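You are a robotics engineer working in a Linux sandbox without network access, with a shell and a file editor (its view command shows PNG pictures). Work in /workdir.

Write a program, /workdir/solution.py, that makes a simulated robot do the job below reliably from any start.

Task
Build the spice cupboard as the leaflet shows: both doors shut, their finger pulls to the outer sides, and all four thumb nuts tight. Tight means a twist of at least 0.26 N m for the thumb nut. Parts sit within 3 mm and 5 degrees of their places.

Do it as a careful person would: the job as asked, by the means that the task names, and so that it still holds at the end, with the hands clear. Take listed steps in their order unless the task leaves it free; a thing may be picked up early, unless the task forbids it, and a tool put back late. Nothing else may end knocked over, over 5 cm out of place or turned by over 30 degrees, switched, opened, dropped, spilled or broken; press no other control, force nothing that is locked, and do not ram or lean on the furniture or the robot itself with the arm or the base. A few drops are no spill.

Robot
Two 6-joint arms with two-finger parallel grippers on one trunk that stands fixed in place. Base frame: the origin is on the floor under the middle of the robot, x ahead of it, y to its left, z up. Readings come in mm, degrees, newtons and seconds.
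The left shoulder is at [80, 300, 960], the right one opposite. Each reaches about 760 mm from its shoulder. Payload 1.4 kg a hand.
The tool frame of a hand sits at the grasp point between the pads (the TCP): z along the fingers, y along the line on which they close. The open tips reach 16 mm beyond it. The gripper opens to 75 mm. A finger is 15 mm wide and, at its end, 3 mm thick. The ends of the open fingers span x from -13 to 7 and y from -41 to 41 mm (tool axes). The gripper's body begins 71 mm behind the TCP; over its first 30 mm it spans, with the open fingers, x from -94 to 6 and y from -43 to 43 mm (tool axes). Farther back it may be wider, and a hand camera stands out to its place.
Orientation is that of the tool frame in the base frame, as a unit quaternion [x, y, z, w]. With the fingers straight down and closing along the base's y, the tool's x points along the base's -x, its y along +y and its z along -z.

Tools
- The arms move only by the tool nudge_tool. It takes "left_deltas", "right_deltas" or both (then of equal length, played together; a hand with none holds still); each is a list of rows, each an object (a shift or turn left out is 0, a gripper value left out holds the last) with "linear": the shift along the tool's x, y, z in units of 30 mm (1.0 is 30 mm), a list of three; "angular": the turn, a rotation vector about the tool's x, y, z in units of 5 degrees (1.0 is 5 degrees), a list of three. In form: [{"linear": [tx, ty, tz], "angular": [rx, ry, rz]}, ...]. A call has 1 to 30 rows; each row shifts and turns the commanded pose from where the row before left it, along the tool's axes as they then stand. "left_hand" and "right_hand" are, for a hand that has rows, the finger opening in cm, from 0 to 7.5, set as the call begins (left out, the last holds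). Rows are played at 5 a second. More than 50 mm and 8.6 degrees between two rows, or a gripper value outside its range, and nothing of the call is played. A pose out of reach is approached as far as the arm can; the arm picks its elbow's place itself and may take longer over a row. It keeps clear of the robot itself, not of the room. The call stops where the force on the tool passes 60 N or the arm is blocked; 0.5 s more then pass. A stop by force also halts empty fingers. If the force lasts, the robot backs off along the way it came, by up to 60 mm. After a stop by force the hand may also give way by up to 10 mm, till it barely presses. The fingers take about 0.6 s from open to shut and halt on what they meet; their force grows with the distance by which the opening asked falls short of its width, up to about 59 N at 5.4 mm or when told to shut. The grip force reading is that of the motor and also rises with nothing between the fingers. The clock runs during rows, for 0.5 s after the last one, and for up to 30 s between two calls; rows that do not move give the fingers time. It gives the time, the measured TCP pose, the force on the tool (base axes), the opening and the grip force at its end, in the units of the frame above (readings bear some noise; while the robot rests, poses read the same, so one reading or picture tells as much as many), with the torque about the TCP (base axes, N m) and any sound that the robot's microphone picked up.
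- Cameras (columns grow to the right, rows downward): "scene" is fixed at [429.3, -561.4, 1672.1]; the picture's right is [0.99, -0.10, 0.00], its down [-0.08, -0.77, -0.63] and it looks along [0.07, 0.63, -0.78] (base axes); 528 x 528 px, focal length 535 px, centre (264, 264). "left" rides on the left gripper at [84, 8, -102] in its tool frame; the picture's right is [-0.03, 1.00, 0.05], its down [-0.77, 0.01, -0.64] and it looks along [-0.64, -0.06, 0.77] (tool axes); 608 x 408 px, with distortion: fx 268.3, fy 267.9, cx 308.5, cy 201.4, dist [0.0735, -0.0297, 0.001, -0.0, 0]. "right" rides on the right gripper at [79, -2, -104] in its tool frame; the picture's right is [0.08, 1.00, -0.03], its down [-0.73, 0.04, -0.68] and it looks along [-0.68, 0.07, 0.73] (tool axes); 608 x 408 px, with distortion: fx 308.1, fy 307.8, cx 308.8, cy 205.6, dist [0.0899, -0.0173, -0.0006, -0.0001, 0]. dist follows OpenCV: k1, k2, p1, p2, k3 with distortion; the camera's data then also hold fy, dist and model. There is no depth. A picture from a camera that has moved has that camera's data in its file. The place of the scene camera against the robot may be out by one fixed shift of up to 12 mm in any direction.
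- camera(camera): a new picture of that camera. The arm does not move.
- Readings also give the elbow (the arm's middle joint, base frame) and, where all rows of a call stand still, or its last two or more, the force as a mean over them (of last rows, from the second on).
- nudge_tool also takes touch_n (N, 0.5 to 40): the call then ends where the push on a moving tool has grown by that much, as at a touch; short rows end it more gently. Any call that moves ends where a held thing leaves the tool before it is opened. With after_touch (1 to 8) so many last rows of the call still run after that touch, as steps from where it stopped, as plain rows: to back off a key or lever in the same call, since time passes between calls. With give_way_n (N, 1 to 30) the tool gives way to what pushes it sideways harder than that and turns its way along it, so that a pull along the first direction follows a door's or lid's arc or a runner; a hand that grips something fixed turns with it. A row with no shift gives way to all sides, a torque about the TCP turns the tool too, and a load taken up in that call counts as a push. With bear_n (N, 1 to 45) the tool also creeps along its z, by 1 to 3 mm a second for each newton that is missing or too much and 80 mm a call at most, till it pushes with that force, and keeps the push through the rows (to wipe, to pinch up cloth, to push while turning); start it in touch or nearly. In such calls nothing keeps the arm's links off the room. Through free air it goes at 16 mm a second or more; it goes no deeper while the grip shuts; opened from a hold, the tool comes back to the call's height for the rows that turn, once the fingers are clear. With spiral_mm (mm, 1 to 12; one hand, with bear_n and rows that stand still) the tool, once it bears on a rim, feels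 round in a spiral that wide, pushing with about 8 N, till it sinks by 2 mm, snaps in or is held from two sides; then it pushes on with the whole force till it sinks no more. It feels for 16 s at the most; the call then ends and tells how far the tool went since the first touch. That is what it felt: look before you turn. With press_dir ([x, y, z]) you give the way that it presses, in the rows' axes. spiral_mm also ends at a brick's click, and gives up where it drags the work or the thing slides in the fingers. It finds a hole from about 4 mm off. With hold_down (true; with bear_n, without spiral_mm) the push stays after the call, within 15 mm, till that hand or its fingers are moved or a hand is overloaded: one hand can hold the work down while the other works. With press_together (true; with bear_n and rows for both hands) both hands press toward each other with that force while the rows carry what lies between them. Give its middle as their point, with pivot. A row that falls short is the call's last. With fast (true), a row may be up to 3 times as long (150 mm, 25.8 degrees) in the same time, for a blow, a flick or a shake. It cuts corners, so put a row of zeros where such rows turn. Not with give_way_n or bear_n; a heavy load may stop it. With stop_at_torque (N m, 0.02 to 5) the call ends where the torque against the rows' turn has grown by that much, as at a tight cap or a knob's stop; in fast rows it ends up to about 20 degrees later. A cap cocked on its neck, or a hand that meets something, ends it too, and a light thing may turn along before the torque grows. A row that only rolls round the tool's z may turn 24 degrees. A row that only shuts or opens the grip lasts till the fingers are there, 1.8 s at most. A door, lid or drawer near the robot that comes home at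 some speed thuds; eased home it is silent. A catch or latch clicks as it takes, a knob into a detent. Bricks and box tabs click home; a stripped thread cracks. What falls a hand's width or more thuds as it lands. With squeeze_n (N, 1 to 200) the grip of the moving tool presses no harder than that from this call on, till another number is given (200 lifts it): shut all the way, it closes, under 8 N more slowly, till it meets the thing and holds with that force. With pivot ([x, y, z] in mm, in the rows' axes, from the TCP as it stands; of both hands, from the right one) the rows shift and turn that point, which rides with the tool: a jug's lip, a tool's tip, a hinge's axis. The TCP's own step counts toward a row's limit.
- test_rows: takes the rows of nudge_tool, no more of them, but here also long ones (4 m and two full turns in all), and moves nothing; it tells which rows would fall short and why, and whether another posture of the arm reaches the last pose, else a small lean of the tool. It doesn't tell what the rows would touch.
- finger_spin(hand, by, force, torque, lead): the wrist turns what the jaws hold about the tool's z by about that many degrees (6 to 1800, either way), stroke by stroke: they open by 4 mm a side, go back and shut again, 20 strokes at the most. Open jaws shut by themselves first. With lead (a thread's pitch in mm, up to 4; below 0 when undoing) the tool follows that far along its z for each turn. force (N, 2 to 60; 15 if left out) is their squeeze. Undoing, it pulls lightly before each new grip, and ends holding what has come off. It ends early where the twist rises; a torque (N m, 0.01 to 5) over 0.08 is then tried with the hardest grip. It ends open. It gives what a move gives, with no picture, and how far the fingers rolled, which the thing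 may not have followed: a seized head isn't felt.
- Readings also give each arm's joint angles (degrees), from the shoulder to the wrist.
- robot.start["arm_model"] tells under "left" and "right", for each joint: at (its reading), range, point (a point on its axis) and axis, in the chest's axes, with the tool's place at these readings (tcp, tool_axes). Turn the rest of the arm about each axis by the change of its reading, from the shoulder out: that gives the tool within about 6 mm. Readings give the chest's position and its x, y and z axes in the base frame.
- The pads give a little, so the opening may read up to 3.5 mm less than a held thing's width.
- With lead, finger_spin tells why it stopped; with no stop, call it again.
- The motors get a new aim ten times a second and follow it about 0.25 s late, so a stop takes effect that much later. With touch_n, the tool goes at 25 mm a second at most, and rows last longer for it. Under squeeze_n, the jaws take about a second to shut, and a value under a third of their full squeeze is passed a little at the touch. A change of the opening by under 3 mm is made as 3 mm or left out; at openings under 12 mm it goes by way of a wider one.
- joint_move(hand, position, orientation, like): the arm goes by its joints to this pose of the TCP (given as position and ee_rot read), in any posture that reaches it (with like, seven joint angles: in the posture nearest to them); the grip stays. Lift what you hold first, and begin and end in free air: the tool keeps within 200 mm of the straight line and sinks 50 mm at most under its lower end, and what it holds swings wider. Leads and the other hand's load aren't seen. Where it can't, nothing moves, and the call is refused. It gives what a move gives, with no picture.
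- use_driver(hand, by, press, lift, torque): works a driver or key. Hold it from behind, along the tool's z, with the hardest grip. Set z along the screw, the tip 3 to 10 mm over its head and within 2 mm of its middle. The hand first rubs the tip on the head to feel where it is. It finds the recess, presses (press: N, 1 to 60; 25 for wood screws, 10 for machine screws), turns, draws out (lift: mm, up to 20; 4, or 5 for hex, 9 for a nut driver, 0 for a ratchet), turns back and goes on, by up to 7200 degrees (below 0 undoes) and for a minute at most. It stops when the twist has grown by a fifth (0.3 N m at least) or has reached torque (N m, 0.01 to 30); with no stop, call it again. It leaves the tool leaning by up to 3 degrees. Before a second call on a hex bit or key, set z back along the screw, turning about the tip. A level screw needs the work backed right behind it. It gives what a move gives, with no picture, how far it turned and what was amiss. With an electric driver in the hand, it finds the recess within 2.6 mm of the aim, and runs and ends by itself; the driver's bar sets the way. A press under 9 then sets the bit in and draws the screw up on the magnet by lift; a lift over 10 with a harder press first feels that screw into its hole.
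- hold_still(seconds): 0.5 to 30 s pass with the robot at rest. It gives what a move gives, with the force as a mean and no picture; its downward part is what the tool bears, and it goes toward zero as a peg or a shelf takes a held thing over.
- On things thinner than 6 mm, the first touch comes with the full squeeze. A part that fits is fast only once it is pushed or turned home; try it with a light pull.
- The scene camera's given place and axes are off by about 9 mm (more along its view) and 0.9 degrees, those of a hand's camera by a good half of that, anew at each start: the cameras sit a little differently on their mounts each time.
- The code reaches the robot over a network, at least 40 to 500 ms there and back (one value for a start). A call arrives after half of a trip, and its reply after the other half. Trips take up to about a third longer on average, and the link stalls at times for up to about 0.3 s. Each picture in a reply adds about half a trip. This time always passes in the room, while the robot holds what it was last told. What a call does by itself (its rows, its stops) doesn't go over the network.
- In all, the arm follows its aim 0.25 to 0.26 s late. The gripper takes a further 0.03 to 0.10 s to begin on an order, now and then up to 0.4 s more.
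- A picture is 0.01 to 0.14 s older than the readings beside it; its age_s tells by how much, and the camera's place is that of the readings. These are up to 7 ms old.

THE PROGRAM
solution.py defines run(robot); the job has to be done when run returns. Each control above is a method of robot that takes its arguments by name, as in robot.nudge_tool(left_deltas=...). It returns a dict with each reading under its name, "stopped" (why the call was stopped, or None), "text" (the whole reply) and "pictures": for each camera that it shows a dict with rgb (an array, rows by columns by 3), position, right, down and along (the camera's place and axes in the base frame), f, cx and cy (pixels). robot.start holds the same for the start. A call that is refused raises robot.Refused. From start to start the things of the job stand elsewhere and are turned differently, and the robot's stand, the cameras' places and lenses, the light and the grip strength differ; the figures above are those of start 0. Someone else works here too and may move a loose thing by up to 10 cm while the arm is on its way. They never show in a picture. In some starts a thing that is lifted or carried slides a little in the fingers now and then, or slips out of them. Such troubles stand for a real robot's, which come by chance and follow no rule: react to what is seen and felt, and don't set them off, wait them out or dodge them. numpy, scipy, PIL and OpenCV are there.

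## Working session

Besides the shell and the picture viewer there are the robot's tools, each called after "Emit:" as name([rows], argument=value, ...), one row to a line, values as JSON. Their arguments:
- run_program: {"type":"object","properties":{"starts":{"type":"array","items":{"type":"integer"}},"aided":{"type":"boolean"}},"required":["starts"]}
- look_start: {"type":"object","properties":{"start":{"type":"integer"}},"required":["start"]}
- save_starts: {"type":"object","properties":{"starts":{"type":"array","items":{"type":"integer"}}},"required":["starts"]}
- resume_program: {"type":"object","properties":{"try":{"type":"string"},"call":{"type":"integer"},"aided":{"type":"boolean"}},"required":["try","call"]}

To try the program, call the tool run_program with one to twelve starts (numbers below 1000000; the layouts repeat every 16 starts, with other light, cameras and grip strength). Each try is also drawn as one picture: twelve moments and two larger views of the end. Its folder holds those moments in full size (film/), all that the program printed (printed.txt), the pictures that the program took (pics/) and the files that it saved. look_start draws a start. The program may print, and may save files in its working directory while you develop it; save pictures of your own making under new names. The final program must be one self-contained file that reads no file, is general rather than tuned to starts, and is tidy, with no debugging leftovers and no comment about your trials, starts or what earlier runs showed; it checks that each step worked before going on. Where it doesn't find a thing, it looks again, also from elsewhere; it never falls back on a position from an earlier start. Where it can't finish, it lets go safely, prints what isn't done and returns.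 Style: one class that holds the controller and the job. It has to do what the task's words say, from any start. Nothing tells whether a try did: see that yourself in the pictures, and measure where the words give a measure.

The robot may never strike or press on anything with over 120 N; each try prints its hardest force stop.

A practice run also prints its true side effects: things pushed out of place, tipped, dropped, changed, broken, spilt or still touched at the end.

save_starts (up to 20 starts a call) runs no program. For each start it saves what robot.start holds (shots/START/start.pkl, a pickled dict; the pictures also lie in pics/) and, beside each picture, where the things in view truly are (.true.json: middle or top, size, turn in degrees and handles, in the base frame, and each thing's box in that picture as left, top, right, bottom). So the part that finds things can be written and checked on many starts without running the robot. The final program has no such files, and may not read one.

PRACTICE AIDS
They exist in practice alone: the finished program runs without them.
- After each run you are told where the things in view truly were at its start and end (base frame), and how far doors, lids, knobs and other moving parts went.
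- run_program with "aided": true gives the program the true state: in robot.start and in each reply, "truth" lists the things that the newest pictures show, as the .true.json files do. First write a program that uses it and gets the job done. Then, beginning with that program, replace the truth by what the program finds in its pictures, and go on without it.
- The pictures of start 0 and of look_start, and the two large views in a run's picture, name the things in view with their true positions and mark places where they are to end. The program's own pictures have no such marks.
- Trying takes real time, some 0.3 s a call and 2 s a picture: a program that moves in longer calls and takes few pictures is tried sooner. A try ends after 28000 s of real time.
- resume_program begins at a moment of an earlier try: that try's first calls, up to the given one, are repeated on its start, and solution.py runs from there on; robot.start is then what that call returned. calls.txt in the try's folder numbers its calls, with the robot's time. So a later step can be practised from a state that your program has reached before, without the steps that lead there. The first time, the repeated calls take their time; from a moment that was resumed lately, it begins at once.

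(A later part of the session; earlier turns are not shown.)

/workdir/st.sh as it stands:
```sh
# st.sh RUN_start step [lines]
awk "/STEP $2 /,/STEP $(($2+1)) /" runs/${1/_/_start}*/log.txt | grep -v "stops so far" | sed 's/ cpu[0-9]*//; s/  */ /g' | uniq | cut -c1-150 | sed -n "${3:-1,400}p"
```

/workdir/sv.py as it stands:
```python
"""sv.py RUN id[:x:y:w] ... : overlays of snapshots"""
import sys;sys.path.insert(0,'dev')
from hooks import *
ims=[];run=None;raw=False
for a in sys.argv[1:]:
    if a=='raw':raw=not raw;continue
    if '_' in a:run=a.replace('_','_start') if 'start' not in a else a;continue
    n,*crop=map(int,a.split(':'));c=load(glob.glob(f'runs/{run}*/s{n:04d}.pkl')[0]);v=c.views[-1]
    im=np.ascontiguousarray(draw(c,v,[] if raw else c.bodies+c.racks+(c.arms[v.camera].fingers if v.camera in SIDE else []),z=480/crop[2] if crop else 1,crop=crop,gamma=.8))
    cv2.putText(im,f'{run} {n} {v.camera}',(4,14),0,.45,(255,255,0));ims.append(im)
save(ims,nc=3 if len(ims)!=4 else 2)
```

Emit:
run_program(starts=[128,131,132,118,135,121,122,139,124,127], aided=true)

```text
start 128: the program ran to its end; ended at 3980 s after 1692 calls; force stops 0; side effects: none; picture: runs/023_start128/film.png
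truly, at the start (base frame, mm): double track middle [559.0, 469.0, 739.0], turned -82.0 degrees; short plank middle [344.0, 441.0, 769.0], turned -165.0 degrees; short plank middle [355.0, 402.0, 769.0], turned -165.0 degrees; short plank middle [366.0, 363.0, 769.0], turned -165.0 degrees; notched shelf middle [433.0, 91.0, 746.0], turned -72.0 degrees; short plank middle [376.0, 323.0, 769.0], turned -165.0 degrees; long plank middle [442.0, 456.0, 769.0], turned 91.0 degrees; long plank middle [485.0, 457.0, 769.0], turned 91.0 degrees; cabinet top middle [717.0, -168.0, 759.0], turned 10.0 degrees; sliding door middle [322.0, 523.0, 802.0], turned 15.0 degrees; sliding door middle [333.0, 484.0, 802.0], turned 15.0 degrees; corner post middle [485.0, -92.0, 806.0], turned 106.0 degrees; hanging rail middle [714.0, 530.0, 747.0], turned -132.0 degrees; corner post middle [501.0, -146.0, 806.0], turned 107.0 degrees; corner post middle [517.0, -200.0, 806.0], turned 106.0 degrees; corner post middle [532.0, -254.0, 806.0], turned 106.0 degrees
truly, at the end (base frame, mm): double track middle [557.0, 128.0, 764.0], turned 103.0 degrees; short plank middle [578.0, 252.0, 858.0], turned 13.0 degrees; short plank middle [578.0, 253.0, 788.0], turned -167.0 degrees; cabinet top middle [604.0, 139.0, 898.0], turned -77.0 degrees; sliding door middle [542.0, 179.0, 824.0], turned -77.0 degrees; sliding door middle [571.0, 77.0, 824.0], turned 103.0 degrees; corner post middle [625.0, 264.0, 822.0], turned -165.0 degrees; hanging rail middle [652.0, 150.0, 912.0], turned -77.0 degrees; corner post middle [530.0, 242.0, 822.0], turned -167.0 degrees; corner post middle [583.0, 15.0, 822.0], turned 103.0 degrees; thumb nut middle [625.0, 264.0, 907.0], turned -100.0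 degrees; thumb nut middle [530.0, 242.0, 904.0], turned 69.0 degrees; thumb nut middle [677.0, 37.0, 907.0], turned -177.0 degrees; thumb nut middle [583.0, 15.0, 904.0], turned 72.0 degrees; plank holder middle [350.0, 422.0, 744.0], turned -75.0 degrees; long plank holder middle [461.0, 456.0, 744.0], turned -89.0 degrees

start 131: the program ran to its end; ended at 3565 s after 1296 calls; force stops 0; side effects: none; picture: runs/023_start131/film.png
truly, at the start (base frame, mm): double track middle [783.0, 367.0, 728.0], turned 80.0 degrees; short plank middle [319.0, 338.0, 757.0], turned 175.0 degrees; short plank middle [315.0, 298.0, 757.0], turned 175.0 degrees; short plank middle [312.0, 259.0, 757.0], turned 175.0 degrees; notched shelf middle [327.0, 3.0, 735.0], turned -100.0 degrees; short plank middle [309.0, 219.0, 757.0], turned 175.0 degrees; long plank middle [446.0, 324.0, 757.0], turned 91.0 degrees; long plank middle [487.0, 325.0, 757.0], turned 91.0 degrees; cabinet top middle [550.0, -295.0, 750.0], turned -178.0 degrees; sliding door middle [325.0, 420.0, 789.0], turned -5.0 degrees; sliding door middle [322.0, 380.0, 789.0], turned -5.0 degrees; corner post middle [372.0, -171.0, 793.0], turned 86.0 degrees; hanging rail middle [632.0, 333.0, 736.0], turned -84.0 degrees; corner post middle [368.0, -225.0, 793.0], turned 86.0 degrees; corner post middle [364.0, -280.0, 793.0], turned 86.0 degrees; corner post middle [360.0, -334.0, 793.0], turned 86.0 degrees
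truly, at the end (base frame, mm): double track middle [478.0, 48.0, 753.0], turned -89.0 degrees; short plank middle [523.0, 162.0, 844.0], turned -179.0 degrees; short plank middle [527.0, -64.0, 844.0], turned -179.0 degrees; short plank middle [523.0, 162.0, 776.0], turned 1.0 degrees; notched shelf middle [533.0, 49.0, 818.0], turned -89.0 degrees; short plank middle [527.0, -64.0, 776.0], turned -179.0 degrees; cabinet top middle [525.0, 50.0, 883.0], turned -89.0 degrees; sliding door middle [475.0, 99.0, 811.0], turned -89.0 degrees; sliding door middle [481.0, -3.0, 811.0], turned 90.0 degrees; corner post middle [570.0, 163.0, 809.0], turned -178.0 degrees; hanging rail middle [573.0, 50.0, 896.0], turned -89.0 degrees; corner post middle [574.0, -63.0, 809.0], turned 92.0 degrees; corner post middle [476.0, 161.0, 809.0], turned -179.0 degrees; corner post middle [479.0, -65.0, 809.0], turned 91.0 degrees; thumb nut middle [570.0, 163.0, 892.0], turned 104.0 degrees; thumb nut middle [574.0, -63.0, 892.0], turned -133.0 degrees

start 132: the program ran to its end; ended at 4295 s after 1602 calls; force stops 0; side effects: none; picture: runs/023_start132/film.png
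truly, at the start (base frame, mm): double track middle [522.0, 139.0, 731.0], turned -173.0 degrees; short plank middle [378.0, 332.0, 760.0], turned -175.0 degrees; short plank middle [381.0, 292.0, 760.0], turned -175.0 degrees; short plank middle [385.0, 252.0, 760.0], turned -175.0 degrees; notched shelf middle [372.0, -32.0, 737.0], turned -91.0 degrees; short plank middle [389.0, 212.0, 760.0], turned -175.0 degrees; long plank middle [481.0, 326.0, 760.0], turned 85.0 degrees; long plank middle [523.0, 322.0, 760.0], turned 85.0 degrees; cabinet top middle [577.0, -396.0, 755.0], turned -89.0 degrees; sliding door middle [370.0, 414.0, 793.0], turned 5.0 degrees; sliding door middle [374.0, 375.0, 793.0], turned 5.0 degrees; corner post middle [441.0, -252.0, 796.0], turned 87.0 degrees; hanging rail middle [732.0, 282.0, 738.0], turned 47.0 degrees; corner post middle [438.0, -307.0, 796.0], turned 87.0 degrees; corner post middle [435.0, -362.0, 796.0], turned 87.0 degrees; corner post middle [432.0, -417.0, 796.0], turned 87.0 degrees
truly, at the end (base frame, mm): double track middle [521.0, -31.0, 756.0], turned 90.0 degrees; short plank middle [569.0, 84.0, 848.0], turned 0.0 degrees; short plank middle [569.0, -146.0, 848.0], turned 0.0 degrees; notched shelf middle [577.0, -31.0, 821.0], turned -90.0 degrees; short plank middle [569.0, -146.0, 779.0], turned -180.0 degrees; cabinet top middle [568.0, -31.0, 887.0], turned -90.0 degrees; sliding door middle [520.0, 21.0, 815.0], turned -91.0 degrees; sliding door middle [524.0, -83.0, 815.0], turned 90.0 degrees; corner post middle [617.0, 83.0, 813.0], turned -180.0 degrees; hanging rail middle [617.0, -31.0, 901.0], turned -90.0 degrees; corner post middle [522.0, 84.0, 813.0], turned 180.0 degrees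; corner post middle [616.0, -146.0, 813.0], turned 90.0 degrees; corner post middle [521.0, -146.0, 813.0], turned 180.0 degrees; thumb nut middle [617.0, 83.0, 896.0], turned 153.0 degrees; thumb nut middle [616.0, -146.0, 896.0], turned 138.0 degrees; thumb nut middle [522.0, 83.0, 893.0], turned 50.0 degrees

start 118: the program ran to its end; ended at 2945 s after 1237 calls; force stops 0; side effects: sc nut3 is still touched; picture: runs/023_start118/film.png
truly, at the start (base frame, mm): double track middle [596.0, 362.0, 732.0], turned -85.0 degrees; short plank middle [397.0, 376.0, 764.0], turned -177.0 degrees; short plank middle [400.0, 332.0, 764.0], turned -177.0 degrees; short plank middle [402.0, 288.0, 764.0], turned -177.0 degrees; notched shelf middle [382.0, 71.0, 739.0], turned -99.0 degrees; short plank middle [404.0, 244.0, 764.0], turned -177.0 degrees; long plank middle [497.0, 351.0, 764.0], turned 91.0 degrees; long plank middle [543.0, 352.0, 764.0], turned 91.0 degrees; cabinet top middle [674.0, -325.0, 757.0], turned -83.0 degrees; sliding door middle [392.0, 466.0, 800.0], turned 3.0 degrees; sliding door middle [395.0, 423.0, 800.0], turned 3.0 degrees; corner post middle [470.0, -175.0, 804.0], turned 85.0 degrees; hanging rail middle [653.0, 358.0, 740.0], turned -85.0 degrees; corner post middle [464.0, -235.0, 804.0], turned 85.0 degrees; corner post middle [459.0, -296.0, 804.0], turned 85.0 degrees; corner post middle [453.0, -356.0, 804.0], turned -92.0 degrees
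truly, at the end (base frame, mm): double track middle [516.0, 17.0, 759.0], turned -87.0 degrees; short plank middle [562.0, 145.0, 860.0], turned -177.0 degrees; short plank middle [561.0, 146.0, 785.0], turned -176.0 degrees; notched shelf middle [577.0, 20.0, 831.0], turned -87.0 degrees; cabinet top middle [569.0, 20.0, 903.0], turned -87.0 degrees; sliding door middle [512.0, 74.0, 824.0], turned -87.0 degrees; sliding door middle [523.0, -40.0, 824.0], turned 93.0 degrees; corner post middle [613.0, 148.0, 821.0], turned 93.0 degrees; hanging rail middle [622.0, 23.0, 918.0], turned -87.0 degrees; corner post middle [509.0, 143.0, 821.0], turned -176.0 degrees; corner post middle [524.0, -108.0, 821.0], turned -86.0 degrees; thumb nut middle [613.0, 149.0, 913.0], turned -33.0 degrees; thumb nut middle [628.0, -101.0, 913.0], turned 113.0 degrees; thumb nut middle [509.0, 142.0, 921.0], turned -123.0 degrees; cabinet base middle [568.0, 21.0, 827.0], turned -87.0 degrees; long plank holder middle [519.0, 352.0, 737.0], turned -89.0 degrees

start 135: the program ran to its end; ended at 3542 s after 1504 calls; force stops 0; side effects: none; picture: runs/023_start135/film.png
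truly, at the start (base frame, mm): double track middle [663.0, 329.0, 735.0], turned -113.0 degrees; short plank middle [403.0, 323.0, 766.0], turned 173.0 degrees; short plank middle [398.0, 281.0, 766.0], turned 173.0 degrees; short plank middle [393.0, 239.0, 766.0], turned 173.0 degrees; notched shelf middle [381.0, -50.0, 742.0], turned 93.0 degrees; short plank middle [387.0, 197.0, 766.0], turned 173.0 degrees; long plank middle [539.0, 324.0, 766.0], turned 75.0 degrees; long plank middle [582.0, 313.0, 766.0], turned 75.0 degrees; cabinet top middle [624.0, -429.0, 758.0], turned -155.0 degrees; sliding door middle [413.0, 410.0, 801.0], turned -7.0 degrees; sliding door middle [408.0, 368.0, 801.0], turned -7.0 degrees; corner post middle [433.0, -285.0, 804.0], turned 69.0 degrees; hanging rail middle [785.0, 287.0, 743.0], turned 109.0 degrees; corner post middle [413.0, -340.0, 804.0], turned 69.0 degrees; corner post middle [392.0, -395.0, 804.0], turned 69.0 degrees; corner post middle [371.0, -449.0, 804.0], turned 69.0 degrees
truly, at the end (base frame, mm): double track middle [527.0, -16.0, 761.0], turned 83.0 degrees; short plank middle [564.0, -141.0, 859.0], turned -6.0 degrees; notched shelf middle [587.0, -21.0, 831.0], turned -96.0 degrees; short plank middle [565.0, -142.0, 786.0], turned -6.0 degrees; cabinet top middle [578.0, -21.0, 900.0], turned -96.0 degrees; sliding door middle [531.0, 40.0, 824.0], turned -96.0 degrees; sliding door middle [524.0, -67.0, 824.0], turned 83.0 degrees; hanging rail middle [628.0, -27.0, 915.0], turned -96.0 degrees; corner post middle [614.0, -146.0, 822.0], turned 86.0 degrees; corner post middle [541.0, 105.0, 822.0], turned -6.0 degrees; corner post middle [514.0, -136.0, 822.0], turned 84.0 degrees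; thumb nut middle [641.0, 94.0, 910.0], turned -74.0 degrees; thumb nut middle [614.0, -146.0, 910.0], turned 5.0 degrees; thumb nut middle [541.0, 105.0, 907.0], turned 158.0 degrees; thumb nut middle [514.0, -135.0, 907.0], turned 141.0 degrees; post board middle [372.0, -356.0, 740.0], turned -111.0 degrees

start 121: the program ran to its end; ended at 2999 s after 1129 calls; force stops 0; side effects: none; picture: runs/023_start121/film.png
truly, at the start (base frame, mm): double track middle [518.0, 365.0, 743.0], turned -89.0 degrees; short plank middle [272.0, 388.0, 772.0], turned -166.0 degrees; short plank middle [282.0, 350.0, 772.0], turned -166.0 degrees; short plank middle [292.0, 312.0, 772.0], turned -166.0 degrees; notched shelf middle [312.0, 41.0, 749.0], turned -86.0 degrees; short plank middle [302.0, 274.0, 772.0], turned -166.0 degrees; long plank middle [386.0, 347.0, 772.0], turned 115.0 degrees; long plank middle [424.0, 364.0, 772.0], turned 115.0 degrees; cabinet top middle [618.0, -348.0, 764.0], turned 52.0 degrees; sliding door middle [252.0, 468.0, 804.0], turned 14.0 degrees; sliding door middle [262.0, 430.0, 804.0], turned 14.0 degrees; corner post middle [390.0, -202.0, 808.0], turned 94.0 degrees; hanging rail middle [634.0, 406.0, 750.0], turned -62.0 degrees; corner post middle [394.0, -256.0, 808.0], turned 94.0 degrees; corner post middle [398.0, -311.0, 808.0], turned 94.0 degrees; corner post middle [402.0, -365.0, 808.0], turned 94.0 degrees
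truly, at the end (base frame, mm): double track middle [447.0, 44.0, 767.0], turned -82.0 degrees; short plank middle [509.0, -61.0, 858.0], turned -172.0 degrees; short plank middle [477.0, 162.0, 791.0], turned -172.0 degrees; notched shelf middle [501.0, 51.0, 832.0], turned -82.0 degrees; short plank middle [509.0, -61.0, 791.0], turned 8.0 degrees; cabinet top middle [493.0, 51.0, 897.0], turned -82.0 degrees; sliding door middle [437.0, 95.0, 826.0], turned -82.0 degrees; sliding door middle [455.0, -7.0, 826.0], turned 98.0 degrees; corner post middle [524.0, 169.0, 824.0], turned -170.0 degrees; hanging rail middle [541.0, 57.0, 911.0], turned -82.0 degrees; corner post middle [555.0, -55.0, 823.0], turned 98.0 degrees; corner post middle [462.0, -68.0, 823.0], turned -172.0 degrees; thumb nut middle [555.0, -55.0, 906.0], turned -14.0 degrees; thumb nut middle [462.0, -68.0, 903.0], turned -76.0 degrees; cabinet base middle [493.0, 51.0, 828.0], turned -82.0 degrees; batten rest middle [567.0, -284.0, 747.0], turned -92.0 degrees

start 122: the program ran to its end; ended at 4376 s after 1560 calls; force stops 0; side effects: none; picture: runs/023_start122/film.png
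truly, at the start (base frame, mm): double track middle [754.0, 257.0, 743.0], turned -82.0 degrees; short plank middle [412.0, 316.0, 776.0], turned -179.0 degrees; short plank middle [412.0, 271.0, 776.0], turned -179.0 degrees; short plank middle [413.0, 227.0, 776.0], turned -179.0 degrees; notched shelf middle [385.0, -80.0, 750.0], turned -91.0 degrees; short plank middle [413.0, 183.0, 776.0], turned -179.0 degrees; long plank middle [549.0, 328.0, 776.0], turned 73.0 degrees; long plank middle [594.0, 315.0, 776.0], turned 73.0 degrees; cabinet top middle [653.0, -360.0, 765.0], turned -14.0 degrees; sliding door middle [411.0, 408.0, 812.0], turned 1.0 degrees; sliding door middle [411.0, 363.0, 812.0], turned 1.0 degrees; corner post middle [402.0, -269.0, 815.0], turned -92.0 degrees; hanging rail middle [664.0, 274.0, 751.0], turned -101.0 degrees; corner post middle [397.0, -330.0, 815.0], turned 86.0 degrees; corner post middle [392.0, -391.0, 815.0], turned 86.0 degrees; corner post middle [387.0, -452.0, 815.0], turned 86.0 degrees
truly, at the end (base frame, mm): double track middle [485.0, -30.0, 770.0], turned -96.0 degrees; short plank middle [526.0, -161.0, 873.0], turned -5.0 degrees; notched shelf middle [547.0, -36.0, 843.0], turned -96.0 degrees; short plank middle [525.0, -161.0, 797.0], turned 174.0 degrees; cabinet top middle [538.0, -35.0, 916.0], turned -96.0 degrees; sliding door middle [489.0, 27.0, 836.0], turned -96.0 degrees; sliding door middle [482.0, -88.0, 836.0], turned 84.0 degrees; hanging rail middle [592.0, -41.0, 931.0], turned -96.0 degrees; corner post middle [497.0, 96.0, 833.0], turned 175.0 degrees; corner post middle [472.0, -156.0, 833.0], turned -95.0 degrees; corner post middle [578.0, -166.0, 833.0], turned 85.0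 degrees; thumb nut middle [602.0, 86.0, 926.0], turned -169.0 degrees; thumb nut middle [578.0, -166.0, 926.0], turned -98.0 degrees; thumb nut middle [497.0, 97.0, 923.0], turned -25.0 degrees; thumb nut middle [473.0, -156.0, 923.0], turned 164.0 degrees; post board middle [360.0, -356.0, 748.0], turned -94.0 degrees

start 139: the program ran to its end; ended at 3563 s after 1356 calls; force stops 0; side effects: none; picture: runs/023_start139/film.png
truly, at the start (base frame, mm): double track middle [532.0, 524.0, 731.0], turned -83.0 degrees; short plank middle [299.0, 505.0, 764.0], turned -178.0 degrees; short plank middle [300.0, 460.0, 764.0], turned -178.0 degrees; short plank middle [302.0, 416.0, 764.0], turned -178.0 degrees; notched shelf middle [323.0, 142.0, 738.0], turned 93.0 degrees; short plank middle [303.0, 371.0, 764.0], turned -178.0 degrees; long plank middle [424.0, 498.0, 764.0], turned 104.0 degrees; long plank middle [469.0, 510.0, 764.0], turned 104.0 degrees; cabinet top middle [707.0, -226.0, 756.0], turned -179.0 degrees; sliding door middle [297.0, 598.0, 800.0], turned 2.0 degrees; sliding door middle [298.0, 553.0, 800.0], turned 2.0 degrees; corner post middle [395.0, -86.0, 804.0], turned 93.0 degrees; hanging rail middle [606.0, 507.0, 739.0], turned -74.0 degrees; corner post middle [398.0, -147.0, 804.0], turned 93.0 degrees; corner post middle [402.0, -209.0, 804.0], turned 93.0 degrees; corner post middle [406.0, -270.0, 804.0], turned 91.0 degrees
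truly, at the end (base frame, mm): double track middle [467.0, 154.0, 759.0], turned 97.0 degrees; short plank middle [535.0, 34.0, 785.0], turned -173.0 degrees; notched shelf middle [529.0, 162.0, 832.0], turned -83.0 degrees; short plank middle [534.0, 34.0, 862.0], turned -173.0 degrees; cabinet top middle [519.0, 162.0, 905.0], turned -83.0 degrees; sliding door middle [457.0, 212.0, 825.0], turned -84.0 degrees; sliding door middle [476.0, 97.0, 825.0], turned 97.0 degrees; hanging rail middle [573.0, 169.0, 921.0], turned -83.0 degrees; corner post middle [588.0, 41.0, 822.0], turned -171.0 degrees; corner post middle [452.0, 282.0, 822.0], turned -173.0 degrees; corner post middle [482.0, 28.0, 822.0], turned -83.0 degrees; thumb nut middle [557.0, 294.0, 915.0], turned 168.0 degrees; thumb nut middle [451.0, 282.0, 912.0], turned 123.0 degrees; thumb nut middle [588.0, 41.0, 915.0], turned -83.0 degrees; thumb nut middle [482.0, 28.0, 912.0], turned 71.0 degrees; plank holder middle [300.0, 483.0, 736.0], turned -88.0 degrees

start 124: the program ran to its end; ended at 3242 s after 1226 calls; force stops 0; side effects: none; picture: runs/023_start124/film.png
truly, at the start (base frame, mm): double track middle [469.0, 527.0, 736.0], turned -91.0 degrees; short plank middle [225.0, 474.0, 766.0], turned -159.0 degrees; short plank middle [239.0, 436.0, 766.0], turned -160.0 degrees; short plank middle [254.0, 397.0, 766.0], turned -160.0 degrees; notched shelf middle [308.0, 112.0, 743.0], turned -93.0 degrees; short plank middle [268.0, 359.0, 766.0], turned -160.0 degrees; long plank middle [332.0, 463.0, 766.0], turned 97.0 degrees; long plank middle [375.0, 469.0, 766.0], turned 97.0 degrees; cabinet top middle [664.0, -147.0, 760.0], turned -51.0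 degrees; sliding door middle [196.0, 554.0, 800.0], turned 20.0 degrees; sliding door middle [210.0, 515.0, 800.0], turned 20.0 degrees; corner post middle [478.0, -112.0, 803.0], turned 87.0 degrees; hanging rail middle [549.0, 556.0, 744.0], turned 79.0 degrees; corner post middle [475.0, -168.0, 803.0], turned 87.0 degrees; corner post middle [473.0, -225.0, 803.0], turned 87.0 degrees; corner post middle [470.0, -281.0, 803.0], turned 87.0 degrees
truly, at the end (base frame, mm): double track middle [437.0, 159.0, 762.0], turned 102.0 degrees; short plank middle [461.0, 282.0, 856.0], turned -169.0 degrees; short plank middle [461.0, 282.0, 786.0], turned -169.0 degrees; notched shelf middle [493.0, 169.0, 828.0], turned -78.0 degrees; cabinet top middle [485.0, 168.0, 896.0], turned -78.0 degrees; sliding door middle [424.0, 210.0, 822.0], turned -79.0 degrees; sliding door middle [449.0, 109.0, 822.0], turned 101.0 degrees; corner post middle [509.0, 292.0, 820.0], turned 102.0 degrees; hanging rail middle [533.0, 178.0, 910.0], turned -78.0 degrees; corner post middle [414.0, 273.0, 820.0], turned -168.0 degrees; corner post middle [461.0, 45.0, 820.0], turned 102.0 degrees; thumb nut middle [509.0, 293.0, 905.0], turned 118.0 degrees; thumb nut middle [556.0, 64.0, 905.0], turned 17.0 degrees; thumb nut middle [413.0, 273.0, 902.0], turned -99.0 degrees; thumb nut middle [460.0, 44.0, 902.0], turned 177.0 degrees; plank holder middle [233.0, 453.0, 741.0], turned -70.0 degrees

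start 127: the program ran to its end; ended at 2468 s after 1115 calls; force stops 0; side effects: sc rail is still touched; picture: runs/023_start127/film.png
truly, at the start (base frame, mm): double track middle [512.0, 428.0, 727.0], turned -79.0 degrees; short plank middle [276.0, 383.0, 760.0], turned -173.0 degrees; short plank middle [281.0, 339.0, 760.0], turned -173.0 degrees; short plank middle [286.0, 295.0, 760.0], turned -173.0 degrees; notched shelf middle [318.0, 56.0, 734.0], turned -87.0 degrees; short plank middle [291.0, 251.0, 760.0], turned -173.0 degrees; long plank middle [383.0, 402.0, 760.0], turned 92.0 degrees; long plank middle [430.0, 403.0, 760.0], turned 92.0 degrees; cabinet top middle [722.0, -285.0, 749.0], turned 115.0 degrees; sliding door middle [265.0, 475.0, 796.0], turned 7.0 degrees; sliding door middle [270.0, 431.0, 796.0], turned 7.0 degrees; corner post middle [503.0, -121.0, 800.0], turned 106.0 degrees; hanging rail middle [575.0, 420.0, 735.0], turned 96.0 degrees; corner post middle [521.0, -180.0, 800.0], turned 106.0 degrees; corner post middle [538.0, -239.0, 800.0], turned 106.0 degrees; corner post middle [556.0, -298.0, 800.0], turned 106.0 degrees
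truly, at the end (base frame, mm): double track middle [445.0, 70.0, 754.0], turned -83.0 degrees; short plank middle [514.0, -49.0, 857.0], turned -173.0 degrees; notched shelf middle [507.0, 78.0, 827.0], turned -83.0 degrees; short plank middle [514.0, -48.0, 781.0], turned -173.0 degrees; cabinet top middle [498.0, 77.0, 900.0], turned -83.0 degrees; sliding door middle [434.0, 128.0, 820.0], turned -83.0 degrees; sliding door middle [454.0, 14.0, 820.0], turned 97.0 degrees; hanging rail middle [148.0, -99.0, 1040.0], turned -1.0 degrees; corner post middle [567.0, -42.0, 818.0], turned 97.0 degrees; corner post middle [429.0, 197.0, 818.0], turned -172.0 degrees; corner post middle [461.0, -55.0, 818.0], turned -83.0 degrees; thumb nut middle [444.0, -146.0, 750.0], turned -34.0 degrees; thumb nut middle [446.0, -191.0, 750.0], turned -9.0 degrees; thumb nut middle [466.0, -278.0, 750.0], turned -68.0 degrees; thumb nut middle [489.0, -333.0, 750.0], turned -48.0 degrees; post board middle [494.0, -220.0, 732.0], turned -73.0 degrees
```

```bash
cd /workdir; sort -k2 -n v/mon.txt | head -2; python sm.py 023 | sed 's/ m0\.[0-7]//g; s/ T\[[^]]*\]//g' | cut -c1-1500
```

```text
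12:46 627 344 345 334 343 291 296 300 406 330 348 
12:48 660 288 328 325 325 344 392 320 344 349 352 
023_start118 | 0pos@39 l e9 | 1pos@72 r e7 | 2pos@107 l e2 e7 <feel 3> | 3pos@149 r e10 <feel 3> | 4lon@185 l > e4 e6 | 5sho@245 l > e7 | 6sho@292 l e9 | 7tra@329 l-6 <slid 6> e7 | 8she@375 l e5 | 9lon@409 l > e6 | 10sho@451 l > e7 | 11sho@492 l e-0 e9 | 12doo@529 l > > e-1 e-1 e7 <shut -2.2> | 13doo@607 l e7 <shut 1.5> | 14top@641 r-12 > e7 | 15rai@692 l-24 e5 | 16nut@732 l e7 m1.0 <tight 6.8 0.09> <tight 7.0 0.10> <tight 7.2 0.66> T? | 17nut@956 r e6 m1.2 <tight 6.9 0.13> <tight 7.1 0.15> <tight 7.3 0.60> T? | 18nut@1216 r 
   numpy.linalg.LinAlgError: SVD did not converge END [1237 2944s cpu223]
023_start121 | 0pos@39 l e7 | 1pos@72 r e8 | 2pos@108 l e8 | 3pos@141 r e9 | 4lon@171 l e7 | 5sho@200 l > e8 | 6sho@244 l e7 | 7tra@272 l e7 | 8she@308 l e7 | 9lon@336 l > > e7 | 10sho@395 l > e6 | 11sho@436 l > e8 <feel 5> | 12doo@483 l > > > e8 <shut -1.1> | 13doo@542 l e6 <shut 1.4> | 14top@574 r+12 > > e10 | 15rai@632 l-12 e9 | 16nut@664 l e10 !765:stopped <tight 5.8 0.61> | 17nut@783 r e8 <tight 5.4 0.54> | 18nut@933 r e11 <tight 5.7 0.53> | 19nut@1028 r e11 <tight 5.5 0.58> 
   RuntimeError: there is no way for the left arm END [1129 2999s cpu215]
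023_start122 | 0pos@39 l e7 | 1pos@76 r e9 | 2pos@108 l e7 | 3pos@142 r e8 <feel 3> | 4lon@175 l > e5 | 5sho@221 r e6 | 6sho@262 l e10 | 7tra@298 l-24 l-18 > > > {384 track did not come between fingers} > > {402 track did not come between fingers} > > > <slid 30> > {445 track has moved away} > > > e9 | 8she@499 r r e10 | 9lon@545 l > e12 | 10sho@590 l > e8 | 11sho@637 l e10 | 12doo@667 l > > e7 <shut -2.0> | 13doo@725 l e6 <shut 0.6> | 14top@755 r > > e8 | 15rai@811 r-6 e6 | 16nut@846 l e3 e7 m0.8 <tight 5.3 0.12> <tight 6.2 0.16> <tight 6.9 0.11> <tight 7.1 0.60> | 17nut@1099 r e7 m0.8 <tight 6.4 0.16> <tight 7.0 0.20> !1277:stopped <tight 7.3 0.68> | 18nut@1293 r e10 m0.9 <tight 7.1 0.78> | 19nut@1436 r e9 m0.8 <tight 7.3 0.54> <door 0.3> <door 0.2> END [1560 4376s cpu265]
023_start124 | 0pos@39 l e8 | 1pos@76 l e9 <feel 2> | 2pos@114 l e9 | 3pos@148 r e7 <feel 3> | 4lon@183 l e10 | 5sho@214 l > e6 | 6sho@256 l > e8 | 7tra@302 l e8 | 8she@342 l e9 | 9lon@374 l e6 | 10sho@404 l > e8 | 11sho@452 l > > e9 | 12doo@507 l > > e6 <shut -1.0> | 13doo@566 l e8 <shut 1.6> | 14top@596 l e7 | 15rai@628 l e10 | 16nut@661 l e7 <tight 7.0 0.66> T? | 17nut@777 r e7 !941:stopped <tight 7.0 0.57> T? | 18nut@959 l e3 e6 <tight 7.3 0.55> T? | 19nut@1078 r e4 <tight 7.1 0.65> T? <door 0.6> <door 0.5> END [1226 3242s cpu225]
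023_start127 | 0pos@39 l e7 | 1pos@70 r e5 <feel 2> | 2pos@105 r e6 <feel 3> | 3pos@137 r e12 | 4lon@170 l e9 | 5sho@202 l > > > e9 | 6sho@283 l > e2 e7 | 7tra@341 l l {361 track is out of reach} l e7 | 8she@402 l l e8 | 9lon@449 l e8 | 10sho@484 l > e8 | 11sho@526 l > > e10 | 12doo@581 l > e7 <shut 0.8> | 13doo@626 l e8 <shut 1.1> | 14top@656 r-12 > > e8 | 15rai@708 l-6 <slid 6> <slid 30> <slid 39> <slid 19> <slid 0> <slid 11> <slid 10> <slid 94> > {818 rail is not seen where it should b} > <slid 5> <slid 47> > {861 rail is not seen where it should b} > <slid 22> <slid 6> <hover True 17> <slid 6> <slid 7> <slid 17> <slid 15> <slid 12> {957 rail does not go in} <slid 106> > > {984 rail is not seen where it should b} > {995 rail is not seen where it should b} > {1006 rail is not seen where it should b} > <slid 34> <slid 9> <slid 26> <slid 0> <slid 0> <slid 56> <slid 0> <slid 0> {1103 rail does not go in} > {1115 rail is not seen where it should b} 
   RuntimeError: the rail is not seen where it should be END [1115 2468s cpu363]
023_start128 | 0pos@39 l e9 <feel 3> | 1pos@77 l <slid 15> e8 | 2pos@124 l {139 post did not come between fingers} l e8 | 3pos@181 r e7 <feel 2> | 4lon@217 l > e7 <feel 15> <feel 13> <feel 9> | 5sho@268 l > e4 | 6sho@316 l e6 | 7tra@346 l e9 | 8she@386 l e7 | 9lon@417 l > e4 | 10sho@467 l > e8 | 11sho@511 l > > e11 | 12doo@568 l > > e8 <shut -1.6> | 13doo@629 l e-0 e7 <shut 1.3> | 14top@669 r > > > > e8 | 15rai@745 l-12 > > e15 | 16nut@810 l {813 nut is not seen where it should be} l e5 !958:stopped <tight 5.7 0.54> T? | 17nut@984 r {986 nut is not seen where it should be} r > > e2 e2 e9 <tight 5.9 0.68> T? | 18nut@1317 l e3 e2 e2 e8 <tight 5.8 0.59> T? | 19nut@1460 r e2 e2 e2 e2 e2 e2 e12 <tight 5.5 0.53> T? <door 0.2> <door 0.6> END [1692 3980s cpu276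]
023_start131 | 0pos@39 l e7 <feel 2> | 1pos@74 r e10 <feel 1> | 2pos@115 l e6 | 3pos@149 r e7 | 4lon@178 l > e6 <feel 5> | 5sho@224 l > e5 | 6sho@271 l > > e8 | 7tra@326 l-18 l+6 e7 | 8she@398 l l e7 | 9lon@446 l e10 | 10sho@479 l > e0 e8 | 11sho@530 l e7 | 12doo@558 l > > e7 <shut -1.1> | 13doo@617 l e1 e8 <shut 0.5> | 14top@661 r e8 | 15rai@693 l+6 e6 | 16nut@729 l e8 !853:stopped <tight 6.3 0.54> | 17nut@874 r e8 <tight 6.0 0.70> | 18nut@1058 r e6 !1146:stopped <tight 6.2 0.58> | 19nut@1162 r e10 <tight 6.3 0.55> <door 0.2> <door 0.2> END [1296 3565s cpu236]
023_start132 | 0pos@39 l e8 | 1pos@79 r e9 <feel 1> m1.0 | 2pos@114 l e3 e3 e3 e3 e3 e3 e8 | 3pos@206 r e7 | 4lon@236 l > e5 <slid 9> e5 <slid 6> > > > e6 | 5sho@372 r e8 | 6sho@411 l e6 | 7tra@441 l+6 <slid 6> e5 | 8she@485 r-6 e5 | 9lon@517 l > e5 | 10sho@571 l > e5 | 11sho@617 l > e9 | 12doo@660 l > > e1 e8 <shut -2.3> | 13doo@732 l e7 <shut 0.9> | 14top@764 r-6 e6 | 15rai@793 l+12 e5 | 16nut@829 l e6 m0.9 <tight 5.7 0.15> <tight 6.5 0.14> <tight 7.0 0.14> <tight 7.3 0.60> | 17nut@1051 r e7 <tight 5.2 0.11> <tight 7.0 0.13> <tight 7.2 0.54> | 18nut@1274 r e9 m1.0 <tight 7.1 0.14> <tight 7.5 0.53> | 19nut@1441 r e6 m0.8 <tight 7.0 0.11> <tight 7.4 0.53> <door 0.2> <door 0.2> END [1602 4294s cpu252]
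023_start135 | 0pos@39 l e2 e7 <feel 3> | 1pos@84 r e7 | 2pos@120 r > e9 | 3pos@164 r e9 | 4lon@194 l > e5 <feel 5> <feel 7> <feel 5> | 5sho@252 l > e-0 e4 | 6sho@307 l e7 <feel 5> | 7tra@341 l+12 e9 | 8she@388 r > > e9 | 9lon@450 l > > e3 e5 | 10sho@521 l > e8 | 11sho@563 l e7 | 12doo@593 l > > > e7 <shut -1.4> | 13doo@663 l e9 <shut 1.6> | 14top@697 r e9 | 15rai@727 l+42 > > > > e7 | 16nut@805 l e3 e8 <tight 5.7 0.15> <tight 6.4 0.61> | 17nut@1019 r e3 e8 <tight 6.2 0.55> | 18nut@1214 r e3 e5 !1351:stopped <tight 6.8 0.74> | 19nut@1365 r e11 <tight 6.3 0.67> <door 0.9> <door 0.6> END [1504 3542s cpu241]
023_start139 | 0pos@39 l e7 | 1pos@72 l <slid 14> e7 | 2pos@115 l e3 e3 e3 e8 | 3pos@172 r e5 <feel 2> | 4lon@206 l > > e3 e7 | 5sho@268 l e11 | 6sho@309 l e9 | 7tra@340 l+12 > > > e6 | 8she@410 l e7 | 9lon@436 l > e9 | 10sho@482 l > e7 | 11sho@526 l > > e10 | 12doo@582 l e9 <shut -2.9> | 13doo@616 l e8 <shut 1.5> | 14top@645 r e10 m0.8 | 15rai@677 l-24 <slid 7> e9 | 16nut@723 l e8 <tight 5.6 0.55> T? | 17nut@848 r e2 e2 e1 e2 e2 e7 <tight 5.7 0.58> T? | 18nut@1059 l e3 e3 e2 e2 e2 e7 !1177:stopped <tight 6.0 0.56> T? | 19nut@1193 r e10 <tight 5.9 0.52> T? <door 0.4> <door 0.6> END [1356 3562s cpu257]
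```

```bash
cd /workdir && tail -48 runs/023_start118/log.txt | grep -v '~~\|\^\^' | sed 's/ cpu[0-9]*//; s/  */ /g' | cut -c1-150; echo ======; tail -36 runs/023_start121/log.txt | grep -v '~~\|\^\^' | sed 's/ cpu[0-9]*//; s/  */ /g' | cut -c1-150
```

```text
[1235 2940s] settle -> 0.83
[1235 2940s] REPORT hover nut [ 0.11 -0.57 14.39 0. 0.08 0.06] F [-3.2, -3.0, -0.1] open 25.5
Traceback (most recent call last):
 File "solution.py", line 2285, in harness
 try:job(c)
 File "solution.py", line 2291, in job
 s=c.steps[c.i];kind,place=s.kind,s.place;c.say('STEP',c.i,kind);c.carry_out(s);c.i+=1
 File "solution.py", line 2181, in carry_out
 self.persist(self.install, step)
 File "solution.py", line 2169, in persist
 return action(step)
 File "solution.py", line 2177, in install
 step.part = self.mount(step.kind, step.place)
 File "solution.py", line 2046, in mount
 if self.enter(hand, way) and self.lower(hand, way):
 File "solution.py", line 1975, in enter
 seen = self.height(way) < entry - 2.5 and self.look(other, part) is not False
 File "solution.py", line 2236, in look
 s.fits=[];g=super().look(camera,focus);s.say('look',camera,focus.kind if focus else '',*s.fits)
 File "solution.py", line 1155, in look
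 return self.register(self.views[-1], focus)
 File "solution.py", line 1142, in register
 fit = self.match_widely([view], others, arm.wobble, 8 * WOBBLE) if arm else self.match([view], others)
 File "solution.py", line 1125, in match_widely
 fit, before = self.match(views, bodies), self.P
 File "solution.py", line 930, in match
 start = self.search([self.outline(*sight) for sight in sights])
 File "solution.py", line 832, in search
 U, S, _ = np.linalg.svd(A[:, used] @ (vectors * np.sqrt(values.clip(0))), full_matrices=False)
numpy.linalg.LinAlgError: SVD did not converge
[1237 2944s] CHECKPOINT crash
[1237 2944s] END
======
[1122 2985s] NOTE tight 5.5 0.58
[1124 2989s] LEFT right tip 0 slant 60 gap 3.3 (3.3) end 25/60 room -0 lag 5
[1124 2989s] TRUTH nut (array([ 61.39, 236.97, 2.92]), 77.0, 0)
[1124 2989s] CHECKPOINT done
[1125 2989s] look left door 1.00/221 0.74/231 0.00/0X
[1126 2989s] look right door 1.00/249 0.86/4117 0.00/0X
[1126 2989s] REPORT SEAT None 3.06 door [0. 0. 0. 0. 0. 0.] F [0.2, 0.8, 0.4] open 6.7
 ! 1127 None ['left hand out of reach, approached as far as the arm can: row 18 (row 18: the arm would meet the other arm; short by 14.0 mm and 2.0 de
 ! 1128 None ['left hand out of reach, approached as far as the arm can: row 1 (row 1: the arm would meet the other arm; short by 30.0 mm and 3.0 degr
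 ! 1129 None ['left hand out of reach, approached as far as the arm can: row 1 (row 1: the arm would meet the other arm; short by 6.0 mm and 0.0 degre
Traceback (most recent call last):
 File "solution.py", line 2285, in harness
 try:job(c)
 File "solution.py", line 2296, in job
 for s in c.steps[12:14]:c.say('NOTE door %.1f'%c.misfit(s.part,s.place))
 File "solution.py", line 2059, in misfit
 self.watch(hand, part, points) if moving else self.look(hand, part)
 File "solution.py", line 2254, in watch
 a,p=sd(),at();g=super().watch(hand,part,points);s.say('watch',a,sd(),'moved',*(at()-p)[:2]);return g
 File "solution.py", line 1228, in watch
 return self.look_from(hand, postures, costs, part)
 File "solution.py", line 1200, in look_from
 there = any(self.travel(hand, q, AJAR, False) for q in postures[np.argsort(costs)[:3]])
 File "solution.py", line 1200, in <genexpr>
 there = any(self.travel(hand, q, AJAR, False) for q in postures[np.argsort(costs)[:3]])
 File "solution.py", line 1523, in travel
 raise RuntimeError(f"there is no way for the {hand} arm")
RuntimeError: there is no way for the left arm
[1129 2999s] CHECKPOINT crash
[1129 2999s] END
```

```bash
cd /workdir && sh st.sh 023_127 15 1,42 | cut -c1-130
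```

```text
[708 1700s] STEP 15 rail
[708 1700s] PLAN rail left 1.6220327754329167 139 -6.0
[710 1706s] look left rail 1.00/247 0.00/0X 0.72/1018
[712 1713s] settle [ 0.4 16.4 37.6] [-1.7 1.5 -1.7] -> 0.53
[713 1713s] look left rail 0.96/247 0.00/0X 0.71/1300
[714 1717s] settle [-2.3 15.8 27.3] -> 0.34
[715 1717s] look left rail 0.97/247 0.00/0X 0.67/1412
[715 1717s] settle -> 0.81
[716 1719s] gripped 2.9 3.168420362820858 [-0.76 -0. 0.95 -0. -0. -0. ]
[717 1721s] WAY left 0.37428584037747203 0.0 0.0 2.7846920077731987
[721 1734s] look left 0.97/1120
[723 1740s] look right rail 0.92/186 0.93/651 0.34/1127X
[723 1740s] watch [2.19 1.76 2.4 ] [2.19 1.76 2.4 ] moved [-0.06 0.05 0.09] [0.16 0.05 0.17]
[725 1745s] look right rail 1.00/186 0.88/637 0.56/1230
[725 1745s] watch [ 2.77 7.23 13.34] [2.11 0.41 0.66] moved [ 1.81 4.61 -4.47] [-2.01 4.58 -2.24]
[727 1748s] look right rail 0.92/186 0.83/999 0.53/764
[727 1748s] watch [2.11 0.41 0.66] [0.77 0.33 0.21] moved [-1.02 0.31 0.88] [ 0.77 0.32 -0.59]
[727 1748s] NOTE slid 6
[728 1750s] WAY left 0.4660475247579214 0.0 0.0 2.8684617982145433
[731 1755s] look left 0.98/1133
[733 1761s] look right rail 1.00/186 0.91/966 0.31/959X
[733 1761s] watch [1.56 3.2 2.65] [1.52 3.17 2.64] moved [-0.62 1.06 -0.74] [ 0.1 1.06 -0.84]
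[735 1764s] look right rail 0.96/186 0.96/1217 0.47/1387
[735 1764s] watch [ 2.12 8.07 13.34] [1.14 0.63 0.2 ] moved [ -0.23 -15.72 -34.36] [-0.38 -7.39 30.04]
[737 1767s] look right rail 0.89/186 0.83/998 * 0.33/890X
[737 1767s] watch [1.14 0.63 0.2 ] [1.13 0.62 0.2 ] moved [ 0.01 -0.1 0.01] [ 0.07 -0.1 0.01]
[739 1772s] look right rail 0.97/186 0.91/1765 0.47/1274
[739 1772s] watch [ 2.27 12.81 11.97] [1.18 0.5 0.2 ] moved [ 0.73 6.85 34.63] [ -1.43 0.32 -59.89]
[739 1772s] NOTE slid 30
[740 1774s] WAY left 0.3429239952402358 0.0 0.0 2.662845039858515
[743 1779s] look left 0.91/1318
[745 1784s] look right rail 0.93/186 0.95/630 0.61/1361
[745 1784s] watch [1.75 3.19 2.64] [0.92 0.32 0.24] moved [0.99 1.06 4.92] [-0.97 1.06 7.04]
[747 1788s] look right rail 0.82/186 0.93/798 0.38/876X
[747 1788s] watch [0.92 0.32 0.24] [0.91 0.31 0.24] moved [ 0.06 -0.03 -0.02] [ 0.13 -0.03 -0.1 ]
[749 1790s] look right rail 0.95/186 0.90/899 0.59/847
[749 1790s] watch [ 1.74 7.46 13.07] [1.16 1.27 0.28] moved [ -0.39 -12.56 -5.91] [ 1.5 -9.48 32.95]
[751 1794s] look right rail 0.90/186 0.90/1192 0.32/770X
[751 1794s] watch [1.16 1.27 0.28] [1.16 1.26 0.28] moved [ 0.04 0.09 -0.29] [ 0.03 0.08 -0.36]
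[751 1794s] NOTE slid 39
[752 1795s] WAY left 0.3570098730563475 0.0 0.0 2.7550242982145434
[754 1796s] look left 0.97/1110
```

```bash
cd /workdir && python sv.py 023_127 715 721 723 725 727 733; cat t61.py | cut -c1-250; python t61.py 023_127 710 750 rail 2>&1 | tail -16
```

```text
"""t61 RUN a b: held part estimate vs truth in base axes"""
import sys;sys.path.insert(0,'dev')
from t40 import *
run,a,b=sys.argv[1],int(sys.argv[2]),int(sys.argv[3])
for f in sorted(glob.glob(f"runs/{run.replace('_','_start')}*/s*.pkl")):
    n=int(f[-8:-4])
    if a<=n<=b:
        c=light(f)
        for h,arm in c.arms.items():
            p=arm.load
            if p and c.truth(p.kind):
                t=min(c.truth(p.kind),key=lambda t:np.linalg.norm(t[0]-c.middle(p)));H=c.held(h)
                print(n,h[0],'err',((c.middle(p)-t[0])@c.where(p)[:3,:3]).round(1),'tcp in part',H[:3,3].round(),'z',H[:3,2].round(2),'tilt',t[2],'open',arm.opening)
721 l err [ -0.2 -76.5   2.8] tcp in part [13.  4. 26.] z [-0.   -0.5  -0.87] tilt 2 open 2.9
723 l err [ -0.3 -76.4   2.9] tcp in part [13.  4. 26.] z [-0.   -0.5  -0.87] tilt 2 open 2.9
725 l err [  0.5 -71.8  -1.2] tcp in part [13. -0. 30.] z [-0.   -0.49 -0.87] tilt 2 open 2.9
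727 l err [ -0.1 -71.6  -0.6] tcp in part [13. -1. 30.] z [-0.01 -0.5  -0.87] tilt 2 open 2.9
731 l err [ -0.4 -71.6   0.1] tcp in part [13. -1. 30.] z [-0.01 -0.5  -0.87] tilt 1 open 2.9
733 l err [ -0.3 -71.4  -0.4] tcp in part [13. -1. 30.] z [-0.01 -0.5  -0.87] tilt 1 open 2.9
735 l err [ -0.3 -75.6 -23.1] tcp in part [13.  2. 33.] z [-0.01 -0.26 -0.97] tilt 1 open 2.9
737 l err [ -0.4 -75.5 -23.2] tcp in part [13.  2. 34.] z [-0.01 -0.26 -0.97] tilt 1 open 2.9
739 l err [ -0.4 -82.2  -5.6] tcp in part [14. 13. 43.] z [-0.01 -0.6  -0.8 ] tilt 1 open 2.9
743 l err [  0.1 -82.1  -5.7] tcp in part [14. 13. 43.] z [-0.01 -0.6  -0.8 ] tilt 6 open 2.9
745 l err [  0.6 -81.4  -0.4] tcp in part [14. 11. 38.] z [-0.01 -0.59 -0.81] tilt 6 open 2.9
747 l err [  0.5 -81.3  -0.5] tcp in part [14. 11. 38.] z [-0.01 -0.59 -0.81] tilt 6 open 2.9
749 l err [  0.2 -90.9  -1. ] tcp in part [13. 18. 27.] z [-0.01 -0.46 -0.89] tilt 6 open 2.9
```

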